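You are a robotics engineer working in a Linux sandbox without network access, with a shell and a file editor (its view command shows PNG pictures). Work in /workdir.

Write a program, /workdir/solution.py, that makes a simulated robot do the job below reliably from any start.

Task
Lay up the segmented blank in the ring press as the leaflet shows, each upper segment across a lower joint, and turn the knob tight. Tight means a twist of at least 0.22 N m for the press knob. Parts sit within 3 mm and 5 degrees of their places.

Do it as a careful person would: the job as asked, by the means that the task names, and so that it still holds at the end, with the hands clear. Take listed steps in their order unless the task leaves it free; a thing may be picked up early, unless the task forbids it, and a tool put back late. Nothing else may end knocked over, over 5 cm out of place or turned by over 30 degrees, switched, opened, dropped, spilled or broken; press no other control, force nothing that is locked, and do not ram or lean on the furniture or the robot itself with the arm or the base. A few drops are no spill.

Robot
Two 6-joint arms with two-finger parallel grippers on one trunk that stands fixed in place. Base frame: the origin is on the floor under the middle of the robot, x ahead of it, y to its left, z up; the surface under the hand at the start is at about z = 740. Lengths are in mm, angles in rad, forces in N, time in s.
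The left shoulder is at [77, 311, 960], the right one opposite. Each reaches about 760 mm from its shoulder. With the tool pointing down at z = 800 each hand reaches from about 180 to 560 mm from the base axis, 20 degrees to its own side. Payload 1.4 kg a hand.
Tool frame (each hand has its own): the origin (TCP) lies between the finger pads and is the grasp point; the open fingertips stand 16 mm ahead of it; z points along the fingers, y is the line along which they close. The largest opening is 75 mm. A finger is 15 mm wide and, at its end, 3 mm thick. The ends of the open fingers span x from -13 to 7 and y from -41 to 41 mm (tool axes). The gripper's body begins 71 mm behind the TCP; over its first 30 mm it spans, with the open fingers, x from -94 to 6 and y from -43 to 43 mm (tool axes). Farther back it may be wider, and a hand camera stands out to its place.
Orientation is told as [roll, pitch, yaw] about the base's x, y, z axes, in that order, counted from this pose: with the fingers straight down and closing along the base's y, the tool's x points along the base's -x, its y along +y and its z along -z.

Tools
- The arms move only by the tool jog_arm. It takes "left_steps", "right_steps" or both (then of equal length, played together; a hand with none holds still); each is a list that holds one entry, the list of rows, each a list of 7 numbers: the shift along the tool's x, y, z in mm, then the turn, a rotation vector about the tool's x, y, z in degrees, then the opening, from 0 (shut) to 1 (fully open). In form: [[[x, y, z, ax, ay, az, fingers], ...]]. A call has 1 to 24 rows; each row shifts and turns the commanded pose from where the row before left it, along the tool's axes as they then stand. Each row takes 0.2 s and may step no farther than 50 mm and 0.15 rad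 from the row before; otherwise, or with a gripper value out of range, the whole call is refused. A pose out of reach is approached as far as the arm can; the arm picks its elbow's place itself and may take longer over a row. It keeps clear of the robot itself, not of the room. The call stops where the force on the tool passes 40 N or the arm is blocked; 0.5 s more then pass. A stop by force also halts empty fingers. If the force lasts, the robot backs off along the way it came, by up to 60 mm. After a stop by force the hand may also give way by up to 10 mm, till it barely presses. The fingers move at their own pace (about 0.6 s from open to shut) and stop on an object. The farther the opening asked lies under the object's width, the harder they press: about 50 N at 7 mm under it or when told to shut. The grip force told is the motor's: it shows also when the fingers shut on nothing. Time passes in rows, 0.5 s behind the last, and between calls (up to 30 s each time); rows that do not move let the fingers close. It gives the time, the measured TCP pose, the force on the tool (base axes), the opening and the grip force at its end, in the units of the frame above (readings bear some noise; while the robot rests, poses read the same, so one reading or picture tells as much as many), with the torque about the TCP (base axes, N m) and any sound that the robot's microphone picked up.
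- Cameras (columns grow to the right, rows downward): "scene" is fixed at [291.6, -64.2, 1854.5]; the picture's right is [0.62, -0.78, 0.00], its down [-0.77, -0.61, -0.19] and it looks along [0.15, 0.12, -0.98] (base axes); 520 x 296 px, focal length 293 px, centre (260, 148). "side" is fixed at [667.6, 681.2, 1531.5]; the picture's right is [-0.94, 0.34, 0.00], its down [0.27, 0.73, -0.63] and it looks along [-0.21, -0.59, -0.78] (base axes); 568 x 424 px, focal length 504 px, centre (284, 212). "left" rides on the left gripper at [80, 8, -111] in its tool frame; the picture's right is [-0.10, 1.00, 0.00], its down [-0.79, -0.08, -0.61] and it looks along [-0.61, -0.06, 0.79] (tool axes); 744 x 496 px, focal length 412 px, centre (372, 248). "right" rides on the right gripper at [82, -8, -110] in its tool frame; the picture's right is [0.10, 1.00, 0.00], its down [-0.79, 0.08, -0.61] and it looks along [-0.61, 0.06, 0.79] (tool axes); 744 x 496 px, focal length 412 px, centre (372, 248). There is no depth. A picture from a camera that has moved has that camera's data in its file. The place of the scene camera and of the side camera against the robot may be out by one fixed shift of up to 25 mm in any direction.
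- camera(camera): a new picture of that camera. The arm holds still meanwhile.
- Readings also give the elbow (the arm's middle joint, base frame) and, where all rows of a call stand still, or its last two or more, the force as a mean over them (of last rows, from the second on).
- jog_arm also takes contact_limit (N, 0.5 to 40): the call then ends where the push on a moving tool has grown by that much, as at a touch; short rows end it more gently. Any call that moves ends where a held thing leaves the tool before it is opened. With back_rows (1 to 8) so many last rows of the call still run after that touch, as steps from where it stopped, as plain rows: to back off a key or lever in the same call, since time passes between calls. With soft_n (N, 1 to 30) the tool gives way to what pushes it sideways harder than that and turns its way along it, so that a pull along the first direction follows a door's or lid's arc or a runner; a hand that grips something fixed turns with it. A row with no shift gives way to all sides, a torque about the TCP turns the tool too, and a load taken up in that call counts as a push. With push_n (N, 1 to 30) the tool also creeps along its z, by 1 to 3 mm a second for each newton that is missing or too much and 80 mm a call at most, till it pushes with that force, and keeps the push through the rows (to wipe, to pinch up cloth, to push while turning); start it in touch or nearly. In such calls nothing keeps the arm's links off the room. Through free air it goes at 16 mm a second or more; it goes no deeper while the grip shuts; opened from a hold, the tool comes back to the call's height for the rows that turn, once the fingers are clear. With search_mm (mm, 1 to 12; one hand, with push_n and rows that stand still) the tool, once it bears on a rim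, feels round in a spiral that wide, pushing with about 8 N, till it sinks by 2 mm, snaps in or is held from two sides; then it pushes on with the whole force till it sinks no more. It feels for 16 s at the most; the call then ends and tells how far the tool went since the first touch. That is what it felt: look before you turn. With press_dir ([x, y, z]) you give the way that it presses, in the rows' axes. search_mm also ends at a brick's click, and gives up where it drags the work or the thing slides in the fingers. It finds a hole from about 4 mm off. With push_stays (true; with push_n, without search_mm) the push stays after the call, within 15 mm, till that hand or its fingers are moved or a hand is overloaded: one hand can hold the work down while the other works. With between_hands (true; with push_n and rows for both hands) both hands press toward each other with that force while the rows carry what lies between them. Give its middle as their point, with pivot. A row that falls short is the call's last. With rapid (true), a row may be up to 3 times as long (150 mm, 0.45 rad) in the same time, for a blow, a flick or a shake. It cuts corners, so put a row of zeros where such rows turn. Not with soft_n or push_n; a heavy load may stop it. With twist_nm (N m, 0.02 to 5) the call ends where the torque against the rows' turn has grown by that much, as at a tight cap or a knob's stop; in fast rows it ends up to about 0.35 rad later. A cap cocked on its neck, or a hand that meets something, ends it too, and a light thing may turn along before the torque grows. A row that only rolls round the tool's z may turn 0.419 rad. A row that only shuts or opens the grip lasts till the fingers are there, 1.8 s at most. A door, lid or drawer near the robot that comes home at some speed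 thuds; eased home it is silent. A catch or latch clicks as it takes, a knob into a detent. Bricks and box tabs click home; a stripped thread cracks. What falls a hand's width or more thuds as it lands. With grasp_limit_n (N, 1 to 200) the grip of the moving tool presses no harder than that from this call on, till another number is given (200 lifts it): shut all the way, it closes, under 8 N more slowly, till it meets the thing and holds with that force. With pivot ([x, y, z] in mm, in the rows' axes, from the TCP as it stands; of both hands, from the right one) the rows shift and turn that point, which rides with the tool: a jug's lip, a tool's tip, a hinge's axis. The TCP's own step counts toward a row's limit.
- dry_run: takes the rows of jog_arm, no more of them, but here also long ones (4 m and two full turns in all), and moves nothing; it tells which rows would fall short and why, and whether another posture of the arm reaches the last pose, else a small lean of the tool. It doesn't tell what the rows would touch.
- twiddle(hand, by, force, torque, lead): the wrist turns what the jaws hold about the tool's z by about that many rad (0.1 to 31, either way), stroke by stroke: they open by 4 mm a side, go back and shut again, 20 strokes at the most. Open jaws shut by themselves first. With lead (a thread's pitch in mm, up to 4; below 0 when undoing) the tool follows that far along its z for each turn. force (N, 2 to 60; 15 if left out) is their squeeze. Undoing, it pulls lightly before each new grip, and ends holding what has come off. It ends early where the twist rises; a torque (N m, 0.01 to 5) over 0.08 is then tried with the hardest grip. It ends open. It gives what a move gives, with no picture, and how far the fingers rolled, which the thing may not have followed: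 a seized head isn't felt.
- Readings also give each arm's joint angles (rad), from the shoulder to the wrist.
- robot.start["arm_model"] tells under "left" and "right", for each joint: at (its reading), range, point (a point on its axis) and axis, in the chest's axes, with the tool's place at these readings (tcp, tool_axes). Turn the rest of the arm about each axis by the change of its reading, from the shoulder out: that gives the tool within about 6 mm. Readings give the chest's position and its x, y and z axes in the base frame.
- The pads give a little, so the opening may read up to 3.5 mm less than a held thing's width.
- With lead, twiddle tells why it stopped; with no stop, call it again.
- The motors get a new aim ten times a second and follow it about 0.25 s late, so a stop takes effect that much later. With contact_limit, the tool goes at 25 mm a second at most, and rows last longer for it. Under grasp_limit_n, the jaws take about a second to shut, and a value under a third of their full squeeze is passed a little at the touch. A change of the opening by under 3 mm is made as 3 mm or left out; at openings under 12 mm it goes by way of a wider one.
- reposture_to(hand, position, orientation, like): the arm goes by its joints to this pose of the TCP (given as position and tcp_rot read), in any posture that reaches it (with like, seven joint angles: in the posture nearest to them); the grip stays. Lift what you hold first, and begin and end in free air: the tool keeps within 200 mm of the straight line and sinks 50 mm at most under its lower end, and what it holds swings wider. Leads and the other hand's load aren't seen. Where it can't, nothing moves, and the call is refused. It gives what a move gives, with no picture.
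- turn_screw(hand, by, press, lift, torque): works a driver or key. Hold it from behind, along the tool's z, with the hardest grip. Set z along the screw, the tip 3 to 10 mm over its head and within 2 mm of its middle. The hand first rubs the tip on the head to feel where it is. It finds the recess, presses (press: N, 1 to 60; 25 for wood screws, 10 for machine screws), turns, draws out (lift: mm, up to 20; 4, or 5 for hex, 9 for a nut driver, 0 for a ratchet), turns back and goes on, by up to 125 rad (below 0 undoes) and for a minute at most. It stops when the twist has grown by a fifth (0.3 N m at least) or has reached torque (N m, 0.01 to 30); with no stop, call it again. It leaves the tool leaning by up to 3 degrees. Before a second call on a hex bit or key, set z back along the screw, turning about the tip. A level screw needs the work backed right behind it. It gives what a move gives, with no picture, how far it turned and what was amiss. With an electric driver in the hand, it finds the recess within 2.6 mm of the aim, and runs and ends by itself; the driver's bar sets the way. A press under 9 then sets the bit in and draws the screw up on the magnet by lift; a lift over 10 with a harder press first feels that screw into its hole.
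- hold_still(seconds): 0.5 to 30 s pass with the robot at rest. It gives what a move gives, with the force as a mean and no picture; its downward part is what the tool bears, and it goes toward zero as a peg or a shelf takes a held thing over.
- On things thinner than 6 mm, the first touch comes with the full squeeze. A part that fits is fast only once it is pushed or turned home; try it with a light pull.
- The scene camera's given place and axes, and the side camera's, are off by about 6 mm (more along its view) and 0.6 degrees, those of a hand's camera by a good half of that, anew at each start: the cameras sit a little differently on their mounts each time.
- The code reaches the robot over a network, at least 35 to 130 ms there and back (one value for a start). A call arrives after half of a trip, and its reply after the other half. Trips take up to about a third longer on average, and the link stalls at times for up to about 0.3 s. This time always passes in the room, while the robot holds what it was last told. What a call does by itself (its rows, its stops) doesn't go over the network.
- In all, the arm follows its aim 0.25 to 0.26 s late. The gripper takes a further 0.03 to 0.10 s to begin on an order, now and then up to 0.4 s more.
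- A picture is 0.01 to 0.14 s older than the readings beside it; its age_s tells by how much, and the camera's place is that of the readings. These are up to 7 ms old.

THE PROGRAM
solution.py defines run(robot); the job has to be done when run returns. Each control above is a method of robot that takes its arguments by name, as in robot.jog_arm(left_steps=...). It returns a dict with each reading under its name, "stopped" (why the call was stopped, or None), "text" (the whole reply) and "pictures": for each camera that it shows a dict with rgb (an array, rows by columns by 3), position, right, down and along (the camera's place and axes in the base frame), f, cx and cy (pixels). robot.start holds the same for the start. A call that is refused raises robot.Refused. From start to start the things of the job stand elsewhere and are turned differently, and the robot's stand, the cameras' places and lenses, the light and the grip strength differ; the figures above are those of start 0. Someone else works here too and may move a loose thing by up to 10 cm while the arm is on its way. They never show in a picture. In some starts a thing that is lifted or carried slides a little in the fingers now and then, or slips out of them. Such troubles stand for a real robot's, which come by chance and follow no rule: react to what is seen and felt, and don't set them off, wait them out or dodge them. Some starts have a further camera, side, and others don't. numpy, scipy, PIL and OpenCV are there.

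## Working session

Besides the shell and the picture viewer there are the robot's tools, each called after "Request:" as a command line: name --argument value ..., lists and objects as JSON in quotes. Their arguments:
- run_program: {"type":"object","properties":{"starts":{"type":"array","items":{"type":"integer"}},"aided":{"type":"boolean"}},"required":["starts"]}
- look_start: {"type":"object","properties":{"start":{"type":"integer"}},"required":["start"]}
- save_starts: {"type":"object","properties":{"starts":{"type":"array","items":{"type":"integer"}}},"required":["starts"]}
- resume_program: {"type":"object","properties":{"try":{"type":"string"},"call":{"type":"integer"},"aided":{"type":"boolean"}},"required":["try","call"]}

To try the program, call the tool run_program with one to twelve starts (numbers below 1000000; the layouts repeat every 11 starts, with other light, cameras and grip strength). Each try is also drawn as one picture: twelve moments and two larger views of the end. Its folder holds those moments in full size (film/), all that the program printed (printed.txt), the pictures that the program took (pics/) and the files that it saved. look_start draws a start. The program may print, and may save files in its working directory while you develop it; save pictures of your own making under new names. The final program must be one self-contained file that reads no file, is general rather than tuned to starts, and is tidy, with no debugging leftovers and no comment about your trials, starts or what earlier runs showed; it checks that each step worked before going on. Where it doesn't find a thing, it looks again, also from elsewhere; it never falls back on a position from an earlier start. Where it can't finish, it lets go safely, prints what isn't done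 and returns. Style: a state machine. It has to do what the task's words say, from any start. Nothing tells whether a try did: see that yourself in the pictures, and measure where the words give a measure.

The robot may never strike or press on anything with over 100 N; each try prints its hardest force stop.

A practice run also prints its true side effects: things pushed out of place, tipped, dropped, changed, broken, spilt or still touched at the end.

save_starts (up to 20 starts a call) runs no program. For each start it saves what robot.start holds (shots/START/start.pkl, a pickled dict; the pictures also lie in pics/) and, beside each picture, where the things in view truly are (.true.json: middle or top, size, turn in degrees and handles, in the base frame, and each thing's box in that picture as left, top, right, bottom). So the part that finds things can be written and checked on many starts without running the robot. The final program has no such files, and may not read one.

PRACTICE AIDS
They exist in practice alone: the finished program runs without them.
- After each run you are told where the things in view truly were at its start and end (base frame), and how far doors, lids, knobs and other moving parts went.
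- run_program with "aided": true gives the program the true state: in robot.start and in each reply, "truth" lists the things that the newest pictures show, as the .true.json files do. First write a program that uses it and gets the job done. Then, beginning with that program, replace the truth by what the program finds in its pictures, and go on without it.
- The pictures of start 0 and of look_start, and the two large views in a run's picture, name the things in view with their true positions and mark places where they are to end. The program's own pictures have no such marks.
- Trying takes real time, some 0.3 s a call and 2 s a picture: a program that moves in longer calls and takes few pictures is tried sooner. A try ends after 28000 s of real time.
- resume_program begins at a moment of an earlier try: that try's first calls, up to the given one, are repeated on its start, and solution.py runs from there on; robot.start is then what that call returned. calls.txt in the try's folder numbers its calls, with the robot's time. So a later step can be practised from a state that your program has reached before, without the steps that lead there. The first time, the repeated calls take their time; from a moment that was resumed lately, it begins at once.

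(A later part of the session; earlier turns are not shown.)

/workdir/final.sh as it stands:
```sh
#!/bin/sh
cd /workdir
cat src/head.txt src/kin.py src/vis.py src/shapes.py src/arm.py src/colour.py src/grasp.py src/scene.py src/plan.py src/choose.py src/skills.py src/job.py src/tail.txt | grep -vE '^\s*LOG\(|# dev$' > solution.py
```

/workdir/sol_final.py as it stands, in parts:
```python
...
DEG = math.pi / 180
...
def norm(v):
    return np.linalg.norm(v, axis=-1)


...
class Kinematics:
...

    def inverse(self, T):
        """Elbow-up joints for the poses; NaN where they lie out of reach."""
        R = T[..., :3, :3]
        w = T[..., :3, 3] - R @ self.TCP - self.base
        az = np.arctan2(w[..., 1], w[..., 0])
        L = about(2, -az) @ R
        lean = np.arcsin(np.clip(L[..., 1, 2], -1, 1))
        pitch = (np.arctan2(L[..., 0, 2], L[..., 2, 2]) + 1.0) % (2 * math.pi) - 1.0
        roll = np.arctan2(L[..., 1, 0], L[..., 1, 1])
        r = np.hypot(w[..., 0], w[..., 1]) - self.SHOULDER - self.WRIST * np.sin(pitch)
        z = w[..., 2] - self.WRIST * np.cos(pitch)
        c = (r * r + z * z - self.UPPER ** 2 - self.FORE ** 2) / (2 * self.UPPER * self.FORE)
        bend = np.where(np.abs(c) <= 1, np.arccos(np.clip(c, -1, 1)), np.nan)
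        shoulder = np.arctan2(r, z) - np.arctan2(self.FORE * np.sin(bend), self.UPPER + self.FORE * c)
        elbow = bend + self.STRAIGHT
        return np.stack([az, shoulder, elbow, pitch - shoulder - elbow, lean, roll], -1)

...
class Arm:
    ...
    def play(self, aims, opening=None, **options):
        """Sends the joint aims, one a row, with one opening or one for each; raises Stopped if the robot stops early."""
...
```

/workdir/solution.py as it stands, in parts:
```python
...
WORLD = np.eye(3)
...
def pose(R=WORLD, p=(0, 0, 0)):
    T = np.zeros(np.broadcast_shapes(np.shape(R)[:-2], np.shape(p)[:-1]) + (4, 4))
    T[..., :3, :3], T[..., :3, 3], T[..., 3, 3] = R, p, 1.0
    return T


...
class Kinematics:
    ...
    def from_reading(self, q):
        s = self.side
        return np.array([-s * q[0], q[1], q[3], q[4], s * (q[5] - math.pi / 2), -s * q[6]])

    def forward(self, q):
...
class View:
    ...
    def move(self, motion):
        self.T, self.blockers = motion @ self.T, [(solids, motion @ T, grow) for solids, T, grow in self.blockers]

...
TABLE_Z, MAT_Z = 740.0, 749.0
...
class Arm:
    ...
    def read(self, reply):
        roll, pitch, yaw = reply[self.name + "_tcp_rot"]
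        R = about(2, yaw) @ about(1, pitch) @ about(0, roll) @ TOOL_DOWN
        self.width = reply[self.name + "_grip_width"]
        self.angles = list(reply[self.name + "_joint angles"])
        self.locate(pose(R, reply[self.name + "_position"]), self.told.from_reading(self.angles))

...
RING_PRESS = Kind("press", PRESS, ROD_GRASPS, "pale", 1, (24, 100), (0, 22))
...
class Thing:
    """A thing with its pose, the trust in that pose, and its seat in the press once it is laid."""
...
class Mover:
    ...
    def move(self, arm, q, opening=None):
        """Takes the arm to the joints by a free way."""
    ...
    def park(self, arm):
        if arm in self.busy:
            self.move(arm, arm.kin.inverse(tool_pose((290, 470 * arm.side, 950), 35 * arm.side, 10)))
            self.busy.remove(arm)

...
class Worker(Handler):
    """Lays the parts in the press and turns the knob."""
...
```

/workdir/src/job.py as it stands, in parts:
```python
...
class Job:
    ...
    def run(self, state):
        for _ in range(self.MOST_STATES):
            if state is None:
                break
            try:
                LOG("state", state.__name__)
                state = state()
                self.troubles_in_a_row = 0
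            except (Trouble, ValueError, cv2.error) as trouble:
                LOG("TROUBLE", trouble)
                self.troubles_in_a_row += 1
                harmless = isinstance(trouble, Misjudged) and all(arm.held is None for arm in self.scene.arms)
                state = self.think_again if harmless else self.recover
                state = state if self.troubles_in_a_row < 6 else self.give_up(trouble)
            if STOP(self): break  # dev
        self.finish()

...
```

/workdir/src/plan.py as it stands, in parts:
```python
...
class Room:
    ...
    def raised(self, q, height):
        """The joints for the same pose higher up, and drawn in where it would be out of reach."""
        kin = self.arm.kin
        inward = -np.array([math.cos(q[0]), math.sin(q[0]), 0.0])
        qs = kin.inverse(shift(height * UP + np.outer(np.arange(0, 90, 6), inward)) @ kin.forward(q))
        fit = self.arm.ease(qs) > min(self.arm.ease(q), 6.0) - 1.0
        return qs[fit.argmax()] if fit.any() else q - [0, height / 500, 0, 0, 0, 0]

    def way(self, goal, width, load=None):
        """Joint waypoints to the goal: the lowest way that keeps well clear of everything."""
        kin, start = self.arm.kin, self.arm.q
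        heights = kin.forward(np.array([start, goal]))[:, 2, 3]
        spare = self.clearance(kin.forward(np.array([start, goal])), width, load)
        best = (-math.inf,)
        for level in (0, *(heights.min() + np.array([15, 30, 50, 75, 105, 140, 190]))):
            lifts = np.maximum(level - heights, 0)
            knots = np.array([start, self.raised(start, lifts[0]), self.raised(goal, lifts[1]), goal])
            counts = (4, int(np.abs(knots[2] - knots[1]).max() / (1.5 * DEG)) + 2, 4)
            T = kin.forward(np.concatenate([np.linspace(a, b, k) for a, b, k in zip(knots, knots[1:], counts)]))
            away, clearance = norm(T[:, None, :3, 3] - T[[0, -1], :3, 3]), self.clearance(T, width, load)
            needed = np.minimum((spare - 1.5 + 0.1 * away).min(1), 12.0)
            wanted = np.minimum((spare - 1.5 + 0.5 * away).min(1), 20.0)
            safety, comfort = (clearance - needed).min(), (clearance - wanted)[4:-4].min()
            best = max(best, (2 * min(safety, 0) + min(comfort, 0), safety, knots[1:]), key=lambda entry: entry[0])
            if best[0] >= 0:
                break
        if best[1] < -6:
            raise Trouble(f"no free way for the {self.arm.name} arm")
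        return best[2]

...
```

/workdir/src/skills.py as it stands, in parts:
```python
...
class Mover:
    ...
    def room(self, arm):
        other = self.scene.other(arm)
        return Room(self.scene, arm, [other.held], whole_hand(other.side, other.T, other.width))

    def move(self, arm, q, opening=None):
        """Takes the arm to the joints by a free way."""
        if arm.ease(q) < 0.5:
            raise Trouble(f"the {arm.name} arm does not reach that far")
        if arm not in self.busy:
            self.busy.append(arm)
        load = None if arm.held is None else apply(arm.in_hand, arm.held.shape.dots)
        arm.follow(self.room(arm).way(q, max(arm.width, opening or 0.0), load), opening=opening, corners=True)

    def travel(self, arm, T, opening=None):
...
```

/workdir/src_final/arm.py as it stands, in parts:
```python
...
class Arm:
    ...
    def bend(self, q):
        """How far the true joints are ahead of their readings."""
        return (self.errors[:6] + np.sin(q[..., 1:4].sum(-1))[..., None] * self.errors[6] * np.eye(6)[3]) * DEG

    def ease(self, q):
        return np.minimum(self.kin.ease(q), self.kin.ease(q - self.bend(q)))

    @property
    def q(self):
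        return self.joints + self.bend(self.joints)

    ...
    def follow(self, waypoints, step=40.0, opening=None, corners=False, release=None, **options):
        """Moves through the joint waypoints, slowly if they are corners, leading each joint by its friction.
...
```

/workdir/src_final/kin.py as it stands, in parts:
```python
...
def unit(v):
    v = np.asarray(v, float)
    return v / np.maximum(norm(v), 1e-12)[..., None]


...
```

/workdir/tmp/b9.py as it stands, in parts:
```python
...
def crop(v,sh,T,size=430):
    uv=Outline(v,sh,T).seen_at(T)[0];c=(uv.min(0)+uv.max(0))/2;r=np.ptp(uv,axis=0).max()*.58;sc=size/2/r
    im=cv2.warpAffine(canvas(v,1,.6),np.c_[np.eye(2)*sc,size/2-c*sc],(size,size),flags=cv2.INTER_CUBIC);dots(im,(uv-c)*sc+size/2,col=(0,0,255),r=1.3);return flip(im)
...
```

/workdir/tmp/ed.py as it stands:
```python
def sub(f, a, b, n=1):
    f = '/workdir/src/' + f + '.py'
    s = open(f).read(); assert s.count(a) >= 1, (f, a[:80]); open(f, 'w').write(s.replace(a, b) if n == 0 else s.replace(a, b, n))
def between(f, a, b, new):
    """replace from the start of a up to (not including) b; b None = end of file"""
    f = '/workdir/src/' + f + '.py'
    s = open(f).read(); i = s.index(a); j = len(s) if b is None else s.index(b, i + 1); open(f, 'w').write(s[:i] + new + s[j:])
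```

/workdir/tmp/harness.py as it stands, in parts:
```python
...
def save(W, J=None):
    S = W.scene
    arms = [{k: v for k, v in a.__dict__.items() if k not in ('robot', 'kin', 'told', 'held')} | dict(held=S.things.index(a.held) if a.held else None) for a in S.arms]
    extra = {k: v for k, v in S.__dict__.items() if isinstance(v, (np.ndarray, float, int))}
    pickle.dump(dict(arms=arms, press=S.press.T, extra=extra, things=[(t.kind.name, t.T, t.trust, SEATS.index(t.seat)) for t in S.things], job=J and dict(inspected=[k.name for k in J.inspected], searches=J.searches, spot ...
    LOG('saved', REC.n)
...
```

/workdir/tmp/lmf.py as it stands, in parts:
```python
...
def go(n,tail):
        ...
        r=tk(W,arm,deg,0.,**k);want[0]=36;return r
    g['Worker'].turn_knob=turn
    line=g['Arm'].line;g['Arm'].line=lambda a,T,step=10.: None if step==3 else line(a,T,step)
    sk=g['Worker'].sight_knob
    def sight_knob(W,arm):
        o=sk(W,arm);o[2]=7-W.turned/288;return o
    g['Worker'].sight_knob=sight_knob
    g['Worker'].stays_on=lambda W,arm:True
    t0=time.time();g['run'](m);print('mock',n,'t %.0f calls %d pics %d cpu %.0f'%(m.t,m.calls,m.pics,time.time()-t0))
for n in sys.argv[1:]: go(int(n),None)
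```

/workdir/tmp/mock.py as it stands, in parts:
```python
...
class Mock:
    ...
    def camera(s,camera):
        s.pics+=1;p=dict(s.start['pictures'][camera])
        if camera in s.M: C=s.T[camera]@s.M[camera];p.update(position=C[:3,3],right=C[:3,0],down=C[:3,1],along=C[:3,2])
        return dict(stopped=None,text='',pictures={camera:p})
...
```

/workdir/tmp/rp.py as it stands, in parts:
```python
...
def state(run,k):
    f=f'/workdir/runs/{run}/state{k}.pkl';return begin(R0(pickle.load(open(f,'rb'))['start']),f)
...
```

```bash
cd /workdir; grep -ho "blocked[^;]*" runs/*/log.txt runs/*/printed.txt 2>/dev/null | sort | uniq -c; sed -n 1,62p src/arm.py; grep -n "class Trouble" -A14 src/*.py | head -40; sed -n '/^class Scene/,/def look/p' src/scene.py | head -40
cd tmp; python3 - <<'E'
from ed import *
sub('kin','''    def inverse(self, T):
        """Elbow-up''','''    def forearm_end(self, q):
        az, shoulder, elbow = np.moveaxis(q[..., :3], -1, 0)
        r = self.SHOULDER + self.UPPER * np.sin(shoulder) + self.FORE * np.sin(shoulder + elbow - self.STRAIGHT)
        z = self.UPPER * np.cos(shoulder) + self.FORE * np.cos(shoulder + elbow - self.STRAIGHT)
        return self.base + np.stack([r * np.cos(az), r * np.sin(az), z], -1)

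    def inverse(self, T):
        """Elbow-up''')
sub('arm','''        return np.minimum(self.kin.ease(q), self.kin.ease(q - self.bend(q)))
''','''        ease = np.minimum(self.kin.ease(q), self.kin.ease(q - self.bend(q)))
        return np.fmin(ease, self.berth(q) - 50) if self.hindrances else ease

    def berth(self, q):
        """How far the forearm's end is from the places where the arm has been blocked."""
        return norm(self.kin.forearm_end(q)[..., None, :] - self.hindrances, axis=-1).min(-1)
''')
sub('plan','''    def way(self, goal, width, load=None):''','''    def detour(self, a, b):
        """Joint waypoints from a to b; to keep off a hindrance, the arm turns about its base first or last."""
        if not self.arm.hindrances:
            return [a, b]
        ways = [[a, b], [a, np.r_[b[0], a[1:]], b], [a, np.r_[a[0], b[1:]], b]]
        return max(ways, key=lambda way: min(self.arm.berth(np.linspace(way[:-1], way[1:], 20)).min(), 110))

    def way(self, goal, width, load=None):''')
sub('plan','''            knots = np.array([start, self.raised(start, lifts[0]), self.raised(goal, lifts[1]), goal])
            counts = (4, int(np.abs(knots[2] - knots[1]).max() / (1.5 * DEG)) + 2, 4)
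''','''            knots = np.array([start, *self.detour(self.raised(start, lifts[0]), self.raised(goal, lifts[1])), goal])
            counts = (4, *(int(np.abs(leg).max() / (1.5 * DEG)) + 2 for leg in np.diff(knots[1:-1], axis=0)), 4)
''')
sub('skills','''        """Takes the arm to the joints by a free way."""''','''        """Takes the arm to the joints by a free way; if the room blocks a link, it backs off and minds that place."""''')
sub('skills','''        arm.follow(self.room(arm).way(q, max(arm.width, opening or 0.0), load), opening=opening, corners=True)
''','''        start, width = arm.q, max(arm.width, opening or 0.0)
        try:
            arm.follow(self.room(arm).way(q, width, load), opening=opening, corners=True)
        except Stopped as stop:
            if "arm on something outside" in str(stop):
                way_back = self.room(arm).way(start, width, load)
                arm.hindrances.append(arm.kin.forearm_end(arm.q))
                arm.follow(way_back, 20, corners=True)
            raise
''')
sub('job','''                state = state()
                self.troubles_in_a_row = 0
''','''                done, state = state, state()
                if done != self.recover:
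                    self.troubles_in_a_row = 0
''')
E
```

```text
      2 blocked
      2 blocked (forearm on something outside)
      1 blocked (hand on something outside)


# --------------------------------------------------------------------------- arms

class Trouble(Exception):
    """A step did not go as planned; the job looks again and goes on."""


class Stopped(Trouble):
    """The robot ended a move early."""


class Misjudged(Trouble):
    """A close look has shown that a thing does not lie as it seemed to."""


def camera_pose(picture):
    R = np.c_[picture["right"], picture["down"], picture["along"]]
    return pose(rot(rotvec(R)), picture["position"])


class Arm:
    """One arm with its hand. Poses are true ones: the readings put right by the calibrated errors."""
    MOUNTS = {"left": ((-28.45, -31.38, 91.77), (80.5, 7.9, -110.2)),
              "right": ((-30.59, -27.73, 81.12), (80.5, -7.9, -110.2))}
    OPEN = 75.0
    # What the readings miss: six joint offsets and the wrist's sag (degrees), and the shift of the arm's base (mm).
    USUAL_ERRORS = np.array([0, 0, 0, 0, 0, -1.0, 0.9, 0, 0, 0])
    ERROR_SPREAD = np.array([0.5, 1.4, 1.2, 2.0, 1.3, 2.2, 0.4, 6.0, 1.6, 1.0])
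    # Per joint: the lead that overcomes friction in a steady move, and the threshold, gain
    # and scatter of its answer to a pulse of one row.
    LEAD = np.array([0.33, 1.35, 0.8, 0.7, 0.55, 0.55]) * DEG
    THRESHOLD = np.array([[0.88, 2.55, 1.4, 1.05, 1.1, 0.87], [0.85, 2.12, 0.95, 0.95, 1.1, 0.87]]) * DEG
    GAIN = np.array([0.62, 0.62, 0.7, 0.52, 0.48, 0.52])
    SCATTER = np.array([0.1, 0.2, 0.24, 0.17, 0.09, 0.09]) * DEG
    STIFFNESS = np.array([80, 80, 80, 10, 10, 10]) * 1000.0
    SUBSETS = np.array(list(itertools.product((0.0, 1.0), repeat=6)))[1:]

    def __init__(self, robot, name):
        self.robot, self.name = robot, name
        self.side = 1 if name == "left" else -1
        self.told, self.kin = Kinematics(self.side), Kinematics(self.side)
        turn, place = self.MOUNTS[name]
        self.nominal_mount = self.mount = pose(rot(np.array(turn) * DEG), place)
        self.set_errors(self.USUAL_ERRORS)
        self.held, self.in_hand = None, None
        self.lead = np.array([self.LEAD, self.LEAD])
        self.threshold = self.THRESHOLD.copy()
        self.read(robot.start)
        self.command, self.opening = self.reading, self.OPEN
        self.told_mount = inv(self.reading) @ camera_pose(robot.start["pictures"][name])

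    def set_errors(self, errors):
        self.errors = errors
        self.kin.base = self.told.base + errors[7:]

    def bend(self, q):
        """How far the true joints are ahead of their readings."""
        return (self.errors[:6] + np.sin(q[..., 1:4].sum(-1))[..., None] * self.errors[6] * np.eye(6)[3]) * DEG

    def ease(self, q):
        return np.minimum(self.kin.ease(q), self.kin.ease(q - self.bend(q)))
src/arm.py:5:class Trouble(Exception):
src/arm.py-6-    """A step did not go as planned; the job looks again and goes on."""
src/arm.py-7-
src/arm.py-8-
src/arm.py-9-class Stopped(Trouble):
src/arm.py-10-    """The robot ended a move early."""
src/arm.py-11-
src/arm.py-12-
src/arm.py-13-class Misjudged(Trouble):
src/arm.py-14-    """A close look has shown that a thing does not lie as it seemed to."""
src/arm.py-15-
src/arm.py-16-
src/arm.py-17-def camera_pose(picture):
src/arm.py-18-    R = np.c_[picture["right"], picture["down"], picture["along"]]
src/arm.py-19-    return pose(rot(rotvec(R)), picture["position"])
class Scene:
    """The arms, the press with what is laid in it, the loose parts and the furniture around them."""

    def __init__(self, robot):
        self.arms = [Arm(robot, "left"), Arm(robot, "right")]
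        self.press, self.things, self.first_sighting = None, [], None
        self.maybe_askew = set()
        self.home = pose(WORLD, (570, 0, MAT_Z))
        self.given = self.home
        self.grid = np.mgrid[225:751:25, -550:551:25, 0:1].reshape(3, -1).T.astype(float)
        self.unseen = np.ones(len(self.grid))

    @property
    def spots(self):
        """Points all over the part of the table where things may lie."""
        return self.grid + (0, self.home[1, 3], MAT_Z + 10)

    @property
    def mat(self):
        """The mat as a body that hides the feet of things behind it."""
        return [MAT], self.home, 0.0

    @property
    def loose(self):
        held = [arm.held for arm in self.arms]
        return [t for t in self.things if t.seat is None and t not in held]

    @property
    def laid(self):
        return [t for t in self.things if t.seat is not None]

    @property
    def strays(self):
        """The things that lie on the press, but not in a seat."""
        return [t for t in self.loose if norm((t.p - self.press.p)[:2]) < 92]

    def open_seats(self, seats):
        taken = [t.seat for t in self.things]
        return [seat for seat in seats if seat not in taken]
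```

```bash
cd /workdir/tmp; python3 - <<'E'
from ed import *
sub('arm','''        self.held, self.in_hand = None, None
''','''        self.held, self.in_hand, self.hindrances = None, None, []
''')
E
cd ..; grep -n "\.given" src/*.py; ./final.sh; python3 tmp/unused.py; cp solution.py sol_final2.py
cat > tmp/blocktest.py <<'E'


def run(robot):
    start = dict(robot.start)
    start["pictures"] = {n: robot.camera(camera=n)["pictures"][n] for n in ("left", "right")}
    robot.start = start
    W = Worker(robot); S = W.scene; arm = W.arms[1]
    S.home = pose(WORLD, (573, 146, MAT_Z)); S.press = Thing(RING_PRESS, pose(WORLD, (490, 100, MAT_Z)))
    W.busy = [arm]
    hit = arm.q.copy(); print("hit", hit.round(3), arm.kin.forearm_end(hit).round())
    W.park(arm); home = arm.q.copy(); print("parked", home.round(3), arm.kin.forearm_end(home).round())
    far = home + (hit - home) * 1.7
    print("far", far.round(3), arm.kin.forward(far)[:3, 3].round(), arm.kin.forearm_end(far).round(), arm.ease(far))
    T = arm.kin.forward(far); T[2, 3] = max(T[2, 3], 860); far = arm.kin.inverse(T)
    for i in range(2):
        try:
            W.move(arm, far); print("arrived", arm.T[:3, 3].round())
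        except Trouble as e:
            print("trouble", e, "| now at", arm.T[:3, 3].round(), arm.hindrances)
    W.park(arm); print("parked", arm.T[:3, 3].round(), len(arm.hindrances))
E
cat sol_final2.py tmp/blocktest.py > /tmp/bt.py
cat > tmp/bm.py <<'E'
import sys;sys.path.insert(0,'/workdir/tmp')
import numpy as np,mock
g={};exec(open('/workdir/sol_final2.py').read(),g);globals().update(g)
m=mock.Mock(2);W=Worker(m);S=W.scene;arm=W.arms[1]
S.home = pose(WORLD, (573, 146, MAT_Z)); S.press = Thing(RING_PRESS, pose(WORLD, (490, 100, MAT_Z)))
W.park(W.arms[0]);W.park(arm);home=arm.q.copy();hit=arm.kin.from_reading([-0.424, 0.407, 0.0, 1.564, 0.834, 1.534, 0.62])
far = home + (hit - home) * 1.7;print(arm.kin.forward(far)[:3, 3].round(), arm.kin.forearm_end(far).round(),arm.ease(far))
T = arm.kin.forward(far); T[2, 3] = max(T[2, 3], 860); far = arm.kin.inverse(T);print(far,arm.ease(far))
print(W.room(arm).way(far,0.).round(2))
arm.hindrances.append(arm.kin.forearm_end(hit));print(arm.hindrances,arm.berth(home),arm.berth(far),arm.ease(far),arm.ease(np.array([home,hit,far*np.nan])))
print(W.room(arm).way(far,0.).round(2));W.move(arm,far);print(arm.T[:3,3]);W.park(arm);print(arm.T[:3,3])
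E
cd tmp; python3 bm.py; cp /tmp/bt.py ../solution.py
```

```text
src/choose.py:208:        poses = pose(about(2, yaw_of(scene.given) + turns * DEG)[:, None], scene.press.p + steps).reshape(-1, 4, 4)
src/scene.py:109:        self.given = self.home
src/skills.py:101:        scene.given = scene.press.T
src/skills.py:102:        scene.home = scene.given if norm((home - scene.given)[:2, 3]) < 10 else shift((*home[:2, 3], MAT_Z))
src/skills.py:103:        LOG("CAL", len(sightings), misses.max(), scene.press.p, (scene.home - scene.given)[:2, 3])
[ 565. -393.  900.] [ 470. -416. 1123.] 32.90427982450444
[-0.27610767  0.64652483  1.35551432  0.68948292  0.05958697  1.07082718] 32.90427982450444
[[-0.64  0.06  1.86  1.04  0.   -0.02]
 [-0.28  0.65  1.36  0.69  0.06  1.07]
 [-0.28  0.65  1.36  0.69  0.06  1.07]]
Traceback (most recent call last):
  File "/workdir/tmp/bm.py", line 10, in <module>
    arm.hindrances.append(arm.kin.forearm_end(hit));print(arm.hindrances,arm.berth(home),arm.berth(far),arm.ease(far),arm.ease(np.array([home,hit,far*np.nan])))
                                                                         ~~~~~~~~~^^^^^^
  File "<string>", line 638, in berth
TypeError: norm() got an unexpected keyword argument 'axis'
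```

```bash
cd /workdir; grep -n "def norm" -A3 src/kin.py; cd tmp; python3 - <<'E'
from ed import *
sub('arm',"self.hindrances, axis=-1).min(-1)","self.hindrances).min(-1)")
E
cd ..; ./final.sh; cp solution.py sol_final2.py; cd tmp; python3 bm.py; cd ..; cat sol_final2.py tmp/blocktest.py > solution.py
```

```text
19:def norm(v):
20-    return np.linalg.norm(v, axis=-1)
21-
22-
[ 565. -393.  900.] [ 470. -416. 1123.] 32.90427982450444
[-0.27610767  0.64652483  1.35551432  0.68948292  0.05958697  1.07082718] 32.90427982450444
[[-0.64  0.06  1.86  1.04  0.   -0.02]
 [-0.28  0.65  1.36  0.69  0.06  1.07]
 [-0.28  0.65  1.36  0.69  0.06  1.07]]
[array([ 400.40543632, -453.65181968, 1162.20374463])] 114.80208455411187 88.65197854834885 32.90427982450444 [ 28.33545786 -50.         -90.        ]
[[-0.64  0.06  1.86  1.04  0.   -0.02]
 [-0.64  0.65  1.36  0.69  0.06  1.07]
 [-0.28  0.65  1.36  0.69  0.06  1.07]
 [-0.28  0.65  1.36  0.69  0.06  1.07]]
[ 564.90647007 -392.70612626  899.57193093]
[ 289.99987178 -469.99990547  950.00000105]
```

```bash
cd /workdir/tmp; python3 - <<'E'
from ed import *
between('plan','    def detour(self, a, b):','    def way(self, goal','''    def detour(self, a, b):
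        """Joint waypoints from a to b; near a hindrance, the arm turns about its base while it is drawn in."""
        arm = self.arm
        if not arm.hindrances or arm.berth(np.linspace(a, b, 20)).min() > 100:
            return [a, b]
        reach_a, reach_b = norm((arm.kin.forearm_end(np.array([a, b])) - arm.kin.base)[:, :2])
        return [a, np.r_[b[0], a[1:]] if reach_a < reach_b else np.r_[a[0], b[1:]], b]

''')
E
cd ..; ./final.sh; python3 tmp/unused.py; cp solution.py sol_final2.py; cd tmp; python3 bm.py; cd ..; cat sol_final2.py tmp/blocktest.py > solution.py
```

```text
[ 565. -393.  900.] [ 470. -416. 1123.] 32.90427982450444
[-0.27610767  0.64652483  1.35551432  0.68948292  0.05958697  1.07082718] 32.90427982450444
[[-0.64  0.06  1.86  1.04  0.   -0.02]
 [-0.28  0.65  1.36  0.69  0.06  1.07]
 [-0.28  0.65  1.36  0.69  0.06  1.07]]
[array([ 400.40543632, -453.65181968, 1162.20374463])] 114.80208455411187 88.65197854834885 32.90427982450444 [ 28.33545786 -50.         -90.        ]
[[-0.64  0.06  1.86  1.04  0.   -0.02]
 [-0.28  0.06  1.86  1.04  0.   -0.02]
 [-0.28  0.65  1.36  0.69  0.06  1.07]
 [-0.28  0.65  1.36  0.69  0.06  1.07]]
[ 564.90647007 -392.70612626  899.57193093]
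[ 289.99987178 -469.99990547  950.00000105]
```

Request:
resume_program --try "049_start211" --call 132

```text
start 211: the program ran to its end; ended at 300 s after 7 calls; force stops 0; side effects: none; picture: runs/051_start211/film.png
truly, at the start (base frame, mm): ring press middle [573.0, 146.0, 796.0], turned -90.0 degrees; walnut segment middle [366.0, 194.0, 751.0], turned 132.0 degrees; walnut segment middle [439.0, 91.0, 760.0], turned -58.0 degrees; walnut segment middle [418.0, 531.0, 760.0], turned -115.0 degrees; walnut segment middle [321.0, 398.0, 751.0], turned 90.0 degrees; walnut segment middle [495.0, 20.0, 760.0], turned -157.0 degrees; walnut segment middle [308.0, 68.0, 751.0], turned 148.0 degrees; walnut segment middle [461.0, -153.0, 760.0], turned 56.0 degrees; walnut segment middle [445.0, -301.0, 751.0], turned 171.0 degrees; maple segment middle [703.0, 241.0, 760.0], turned 140.0 degrees; maple segment middle [615.0, 291.0, 760.0], turned -116.0 degrees; maple segment middle [589.0, 551.0, 759.0], turned 93.0 degrees; maple segment middle [533.0, 323.0, 760.0], turned 82.0 degrees; padauk segment middle [707.0, 53.0, 760.0], turned -1.0 degrees; padauk segment middle [593.0, -27.0, 760.0], turned 141.0 degrees; padauk segment middle [528.0, -94.0, 760.0], turned -90.0 degrees
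truly, at the end (base frame, mm): ring press middle [490.0, 100.0, 796.0], turned -90.0 degrees; walnut segment middle [366.0, 194.0, 751.0], turned 132.0 degrees; walnut segment middle [340.0, -5.0, 751.0], turned -76.0 degrees; walnut segment middle [418.0, 531.0, 760.0], turned -115.0 degrees; walnut segment middle [321.0, 398.0, 751.0], turned 90.0 degrees; walnut segment middle [339.0, -94.0, 751.0], turned -61.0 degrees; walnut segment middle [308.0, 68.0, 751.0], turned 148.0 degrees; walnut segment middle [461.0, -153.0, 760.0], turned 56.0 degrees; walnut segment middle [445.0, -301.0, 751.0], turned 171.0 degrees; maple segment middle [703.0, 241.0, 760.0], turned 140.0 degrees; maple segment middle [615.0, 291.0, 760.0], turned -116.0 degrees; maple segment middle [589.0, 552.0, 758.0], turned 94.0 degrees; maple segment middle [533.0, 323.0, 760.0], turned 82.0 degrees; padauk segment middle [694.0, 111.0, 760.0], turned -3.0 degrees; padauk segment middle [593.0, -27.0, 760.0], turned 141.0 degrees; padauk segment middle [528.0, -94.0, 760.0], turned -90.0 degrees
hit [-0.423  0.408  1.563  0.838  0.036  0.602] [ 401. -453. 1162.]
parked [-0.645  0.076  1.876  0.985  0.009 -0.076] [ 291. -474. 1188.]
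far [-0.267  0.64   1.343  0.735  0.055  1.078] [ 560. -387.  903.] [ 471. -413. 1128.] 32.51560681047212
trouble the right arm stopped: stopped in row 11 (right hand): the arm was blocked (forearm on something outside); the commanded pose is now the measured one | now at [ 301. -483.  939.] [array([ 404.79959596, -455.56794099, 1164.58183823])]
arrived [ 561. -387.  898.]
parked [ 293. -474.  945.] 1
```

```bash
cd /workdir; cp sol_final.py solution.py
```

```text
(no output)
```

```bash
cd /workdir; cp sol_final2.py solution.py; for d in $(ls -d runs/0[34]* | awk -F_ '!s[$1]++'); do echo -n "$d $(stat -c %y $d/solution.py | cut -c12-16) n=$(ls -d ${d%%_*}_* | wc -l) calls=$(wc -l < $d/calls.txt); "; done; echo; cd tmp
python3 - <<'E'
s=open('lmf.py').read()
s=s.replace("    t0=time.time();","""    play=g['Arm'].play;hits=[]
    def pl(a,aims,opening=None,**k):
        if a.name=='right' and m.calls>60:
            e=a.kin.forearm_end(np.array(aims));inside=np.linalg.norm(e-(430,-470,1165),axis=-1)<70
            d0=np.linalg.norm(a.kin.forearm_end(a.q)-(430,-470,1165));d=np.linalg.norm(e-(430,-470,1165),axis=-1);bad=inside&(d<d0-3)
            if bad.any():
                i=max(bad.argmax(),1);play(a,aims[:i],None if np.ndim(opening) else opening);hits.append(m.calls);print('blocked at call',m.calls,e[i].round())
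                raise g['Stopped']('the right arm stopped: the arm was blocked (forearm on something outside)')
        return play(a,aims,opening,**k)
    g['Arm'].play=pl
    t0=time.time();""")
open('lmb.py','w').write(s)
E
(python3 lmf.py 1 2>&1 | tail -5; timeout 100 python3 lmb.py 2 2>&1 | tail -12) & (python3 lmf.py 8 2>&1 | tail -5; timeout 100 python3 lmb.py 3 2>&1 | tail -12) & wait; cd ..; diff sol_final.py sol_final2.py
```

```text
runs/030_start28 14:54 n=1 calls=834; runs/031_start31 15:30 n=1 calls=256; runs/032_start31 15:43 n=1 calls=257; runs/033_start35 16:04 n=12 calls=836; runs/034_start41 17:20 n=1 calls=308; runs/035_start41 17:36 n=1 calls=245; runs/036_start41 17:43 n=1 calls=254; runs/037_start41 17:49 n=1 calls=294; runs/038_start41 17:54 n=1 calls=250; runs/039_start41 17:57 n=1 calls=272; runs/040_start41 18:07 n=1 calls=262; runs/041_start41 18:10 n=1 calls=261; runs/042_start41 18:12 n=1 calls=265; runs/043_start41 18:23 n=1 calls=247; runs/044_start53 18:31 n=12 calls=822; runs/045_start63 19:52 n=1 calls=917; runs/046_start63 20:41 n=1 calls=1012; runs/047_start63 21:16 n=1 calls=1148; runs/048_start100 21:49 n=12 calls=911; runs/049_start200 23:09 n=12 calls=890; 
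mock 1 t 1007 calls 467 pics 184 cpu 24
mock 8 t 1119 calls 512 pics 197 cpu 34
blocked at call 289 [ 368. -449. 1183.]
The right hand is not clear: the right arm does not reach that far.
Not done: the right arm does not reach that far. Not laid: padauk segment, padauk segment, plate, knob. The knob is not known to be tight.
mock 3 t 694 calls 341 pics 161 cpu 15
blocked at call 68 [ 397. -421. 1183.]
mock 2 t 1050 calls 483 pics 187 cpu 25
146a147,152
>     def forearm_end(self, q):
>         az, shoulder, elbow = np.moveaxis(q[..., :3], -1, 0)
>         r = self.SHOULDER + self.UPPER * np.sin(shoulder) + self.FORE * np.sin(shoulder + elbow - self.STRAIGHT)
>         z = self.UPPER * np.cos(shoulder) + self.FORE * np.cos(shoulder + elbow - self.STRAIGHT)
>         return self.base + np.stack([r * np.cos(az), r * np.sin(az), z], -1)
> 
611c617
<         self.held, self.in_hand = None, None
---
>         self.held, self.in_hand, self.hindrances = None, None, []
627c633,638
<         return np.minimum(self.kin.ease(q), self.kin.ease(q - self.bend(q)))
---
>         ease = np.minimum(self.kin.ease(q), self.kin.ease(q - self.bend(q)))
>         return np.fmin(ease, self.berth(q) - 50) if self.hindrances else ease
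> 
>     def berth(self, q):
>         """How far the forearm's end is from the places where the arm has been blocked."""
>         return norm(self.kin.forearm_end(q)[..., None, :] - self.hindrances).min(-1)
1429a1441,1448
>     def detour(self, a, b):
>         """Joint waypoints from a to b; near a hindrance, the arm turns about its base while it is drawn in."""
>         arm = self.arm
>         if not arm.hindrances or arm.berth(np.linspace(a, b, 20)).min() > 100:
>             return [a, b]
>         reach_a, reach_b = norm((arm.kin.forearm_end(np.array([a, b])) - arm.kin.base)[:, :2])
>         return [a, np.r_[b[0], a[1:]] if reach_a < reach_b else np.r_[a[0], b[1:]], b]
> 
1438,1439c1457,1458
<             knots = np.array([start, self.raised(start, lifts[0]), self.raised(goal, lifts[1]), goal])
<             counts = (4, int(np.abs(knots[2] - knots[1]).max() / (1.5 * DEG)) + 2, 4)
---
>             knots = np.array([start, *self.detour(self.raised(start, lifts[0]), self.raised(goal, lifts[1])), goal])
>             counts = (4, *(int(np.abs(leg).max() / (1.5 * DEG)) + 2 for leg in np.diff(knots[1:-1], axis=0)), 4)
1789c1808
<         """Takes the arm to the joints by a free way."""
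---
>         """Takes the arm to the joints by a free way; if the room blocks a link, it backs off and minds that place."""
1795c1814,1822
<         arm.follow(self.room(arm).way(q, max(arm.width, opening or 0.0), load), opening=opening, corners=True)
---
>         start, width = arm.q, max(arm.width, opening or 0.0)
>         try:
>             arm.follow(self.room(arm).way(q, width, load), opening=opening, corners=True)
>         except Stopped as stop:
>             if "arm on something outside" in str(stop):
>                 way_back = self.room(arm).way(start, width, load)
>                 arm.hindrances.append(arm.kin.forearm_end(arm.q))
>                 arm.follow(way_back, 20, corners=True)
>             raise
2542,2543c2569,2571
<                 state = state()
<                 self.troubles_in_a_row = 0
---
>                 done, state = state, state()
>                 if done != self.recover:
>                     self.troubles_in_a_row = 0
```

```bash
cd /workdir/runs; python3 -c "
from PIL import Image
o=Image.new('RGB',(1920,1600))
for i,n in enumerate(range(200,211)):
    im=Image.open(f'049_start{n}/film.png');w,h=im.size;o.paste(im.crop((0,600,640,1000)),(i%3*640,i//3*400))
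o.save('/tmp/ends.png')"; for n in 200 201 202 203 204 205 206 207 208 209 210; do echo -n "$n:$(wc -c < 049_start$n/printed.txt) "; done
```

```text
200:0 201:0 202:0 203:0 204:0 205:0 206:0 207:0 208:0 209:0 210:0 
```

View /tmp/ends.png

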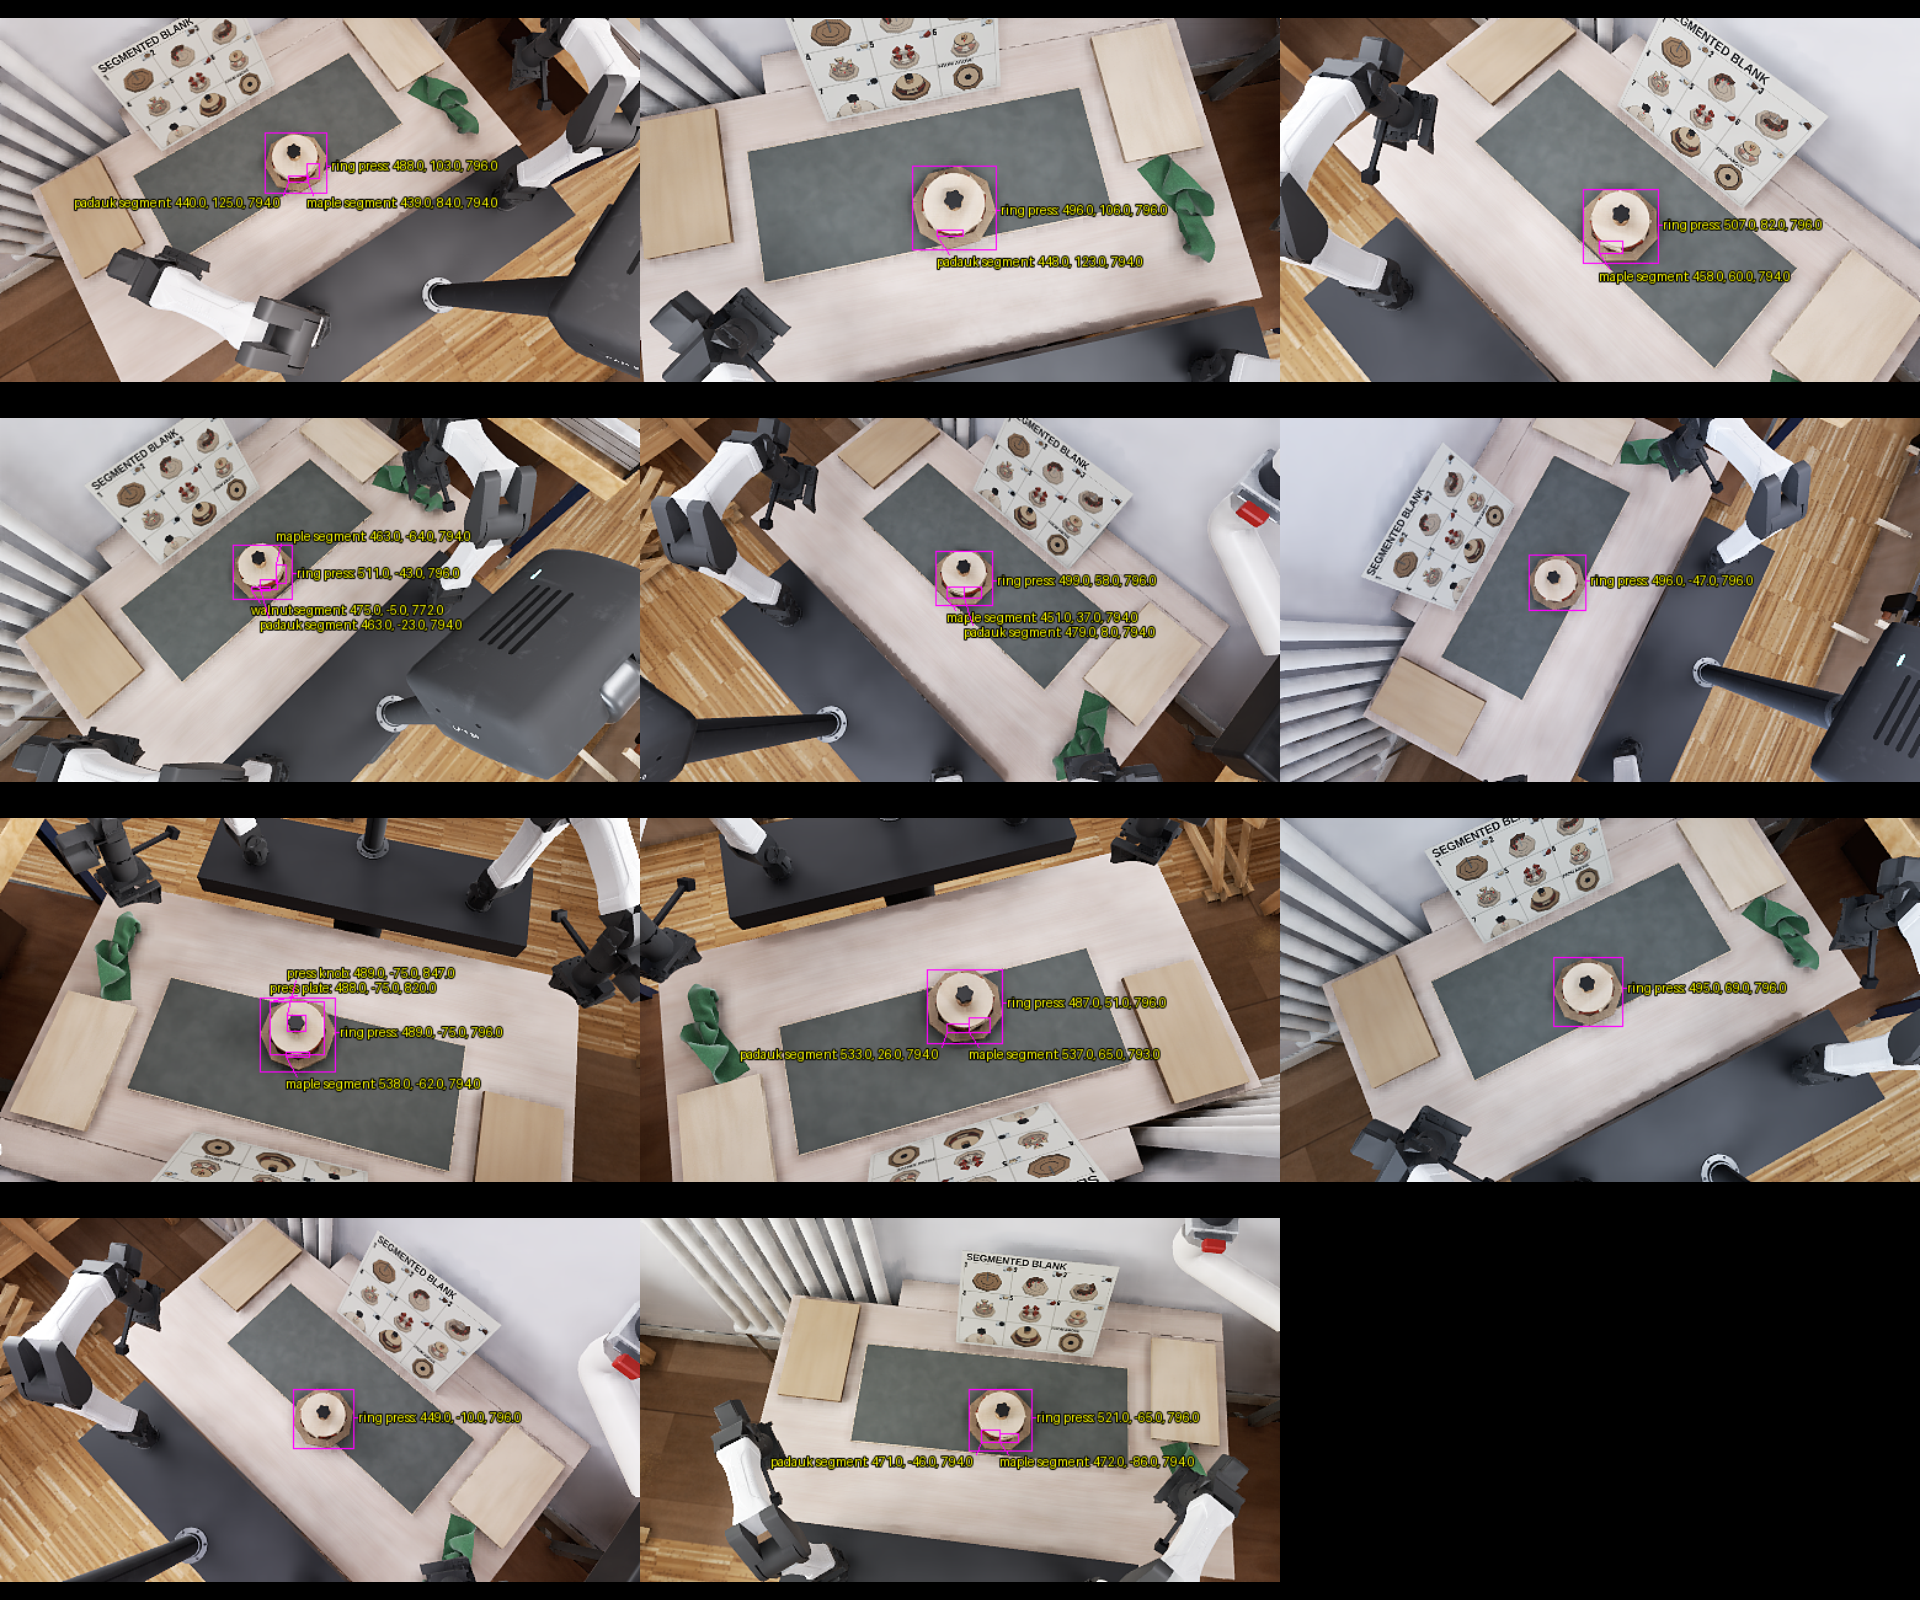

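```bash
cd /workdir/tmp; python3 - <<'E'
from ed import *
sub('skills','''                arm.hindrances.append(arm.kin.forearm_end(arm.q))
''','''                free, blocked = arm.kin.forearm_end(np.array([start, arm.q]))
                arm.hindrances.append(free + unit(blocked - free) * max(norm(blocked - free), 75.0))
''')
E
cd ..; grep -n "def unit" -A2 src/kin.py; ./final.sh; python3 tmp/unused.py; cp solution.py sol_final2.py; cd tmp; (timeout 100 python3 lmb.py 3 2>&1 | tail -12; timeout 100 python3 lmb.py 4 2>&1 | tail -12; python3 lmf.py 1 2>&1 | tail -5) & (timeout 100 python3 lmb.py 2 2>&1 | tail -12; timeout 100 python3 lmb.py 8 2>&1 | tail -12; python3 lmf.py 8 2>&1 | tail -5) & wait
```

```text
23:def unit(v):
24-    v = np.asarray(v, float)
25-    return v / np.maximum(norm(v), 1e-12)[..., None]
blocked at call 289 [ 368. -449. 1183.]
mock 3 t 998 calls 469 pics 186 cpu 22
blocked at call 68 [ 397. -421. 1183.]
mock 2 t 1050 calls 483 pics 187 cpu 24
blocked at call 159 [ 381. -422. 1160.]
mock 4 t 1036 calls 478 pics 188 cpu 25
blocked at call 99 [ 422. -406. 1188.]
blocked at call 335 [ 427. -408. 1143.]
blocked at call 343 [ 461. -421. 1126.]
mock 8 t 1192 calls 549 pics 205 cpu 32
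mock 1 t 1007 calls 467 pics 184 cpu 22
mock 8 t 1119 calls 512 pics 197 cpu 29
```

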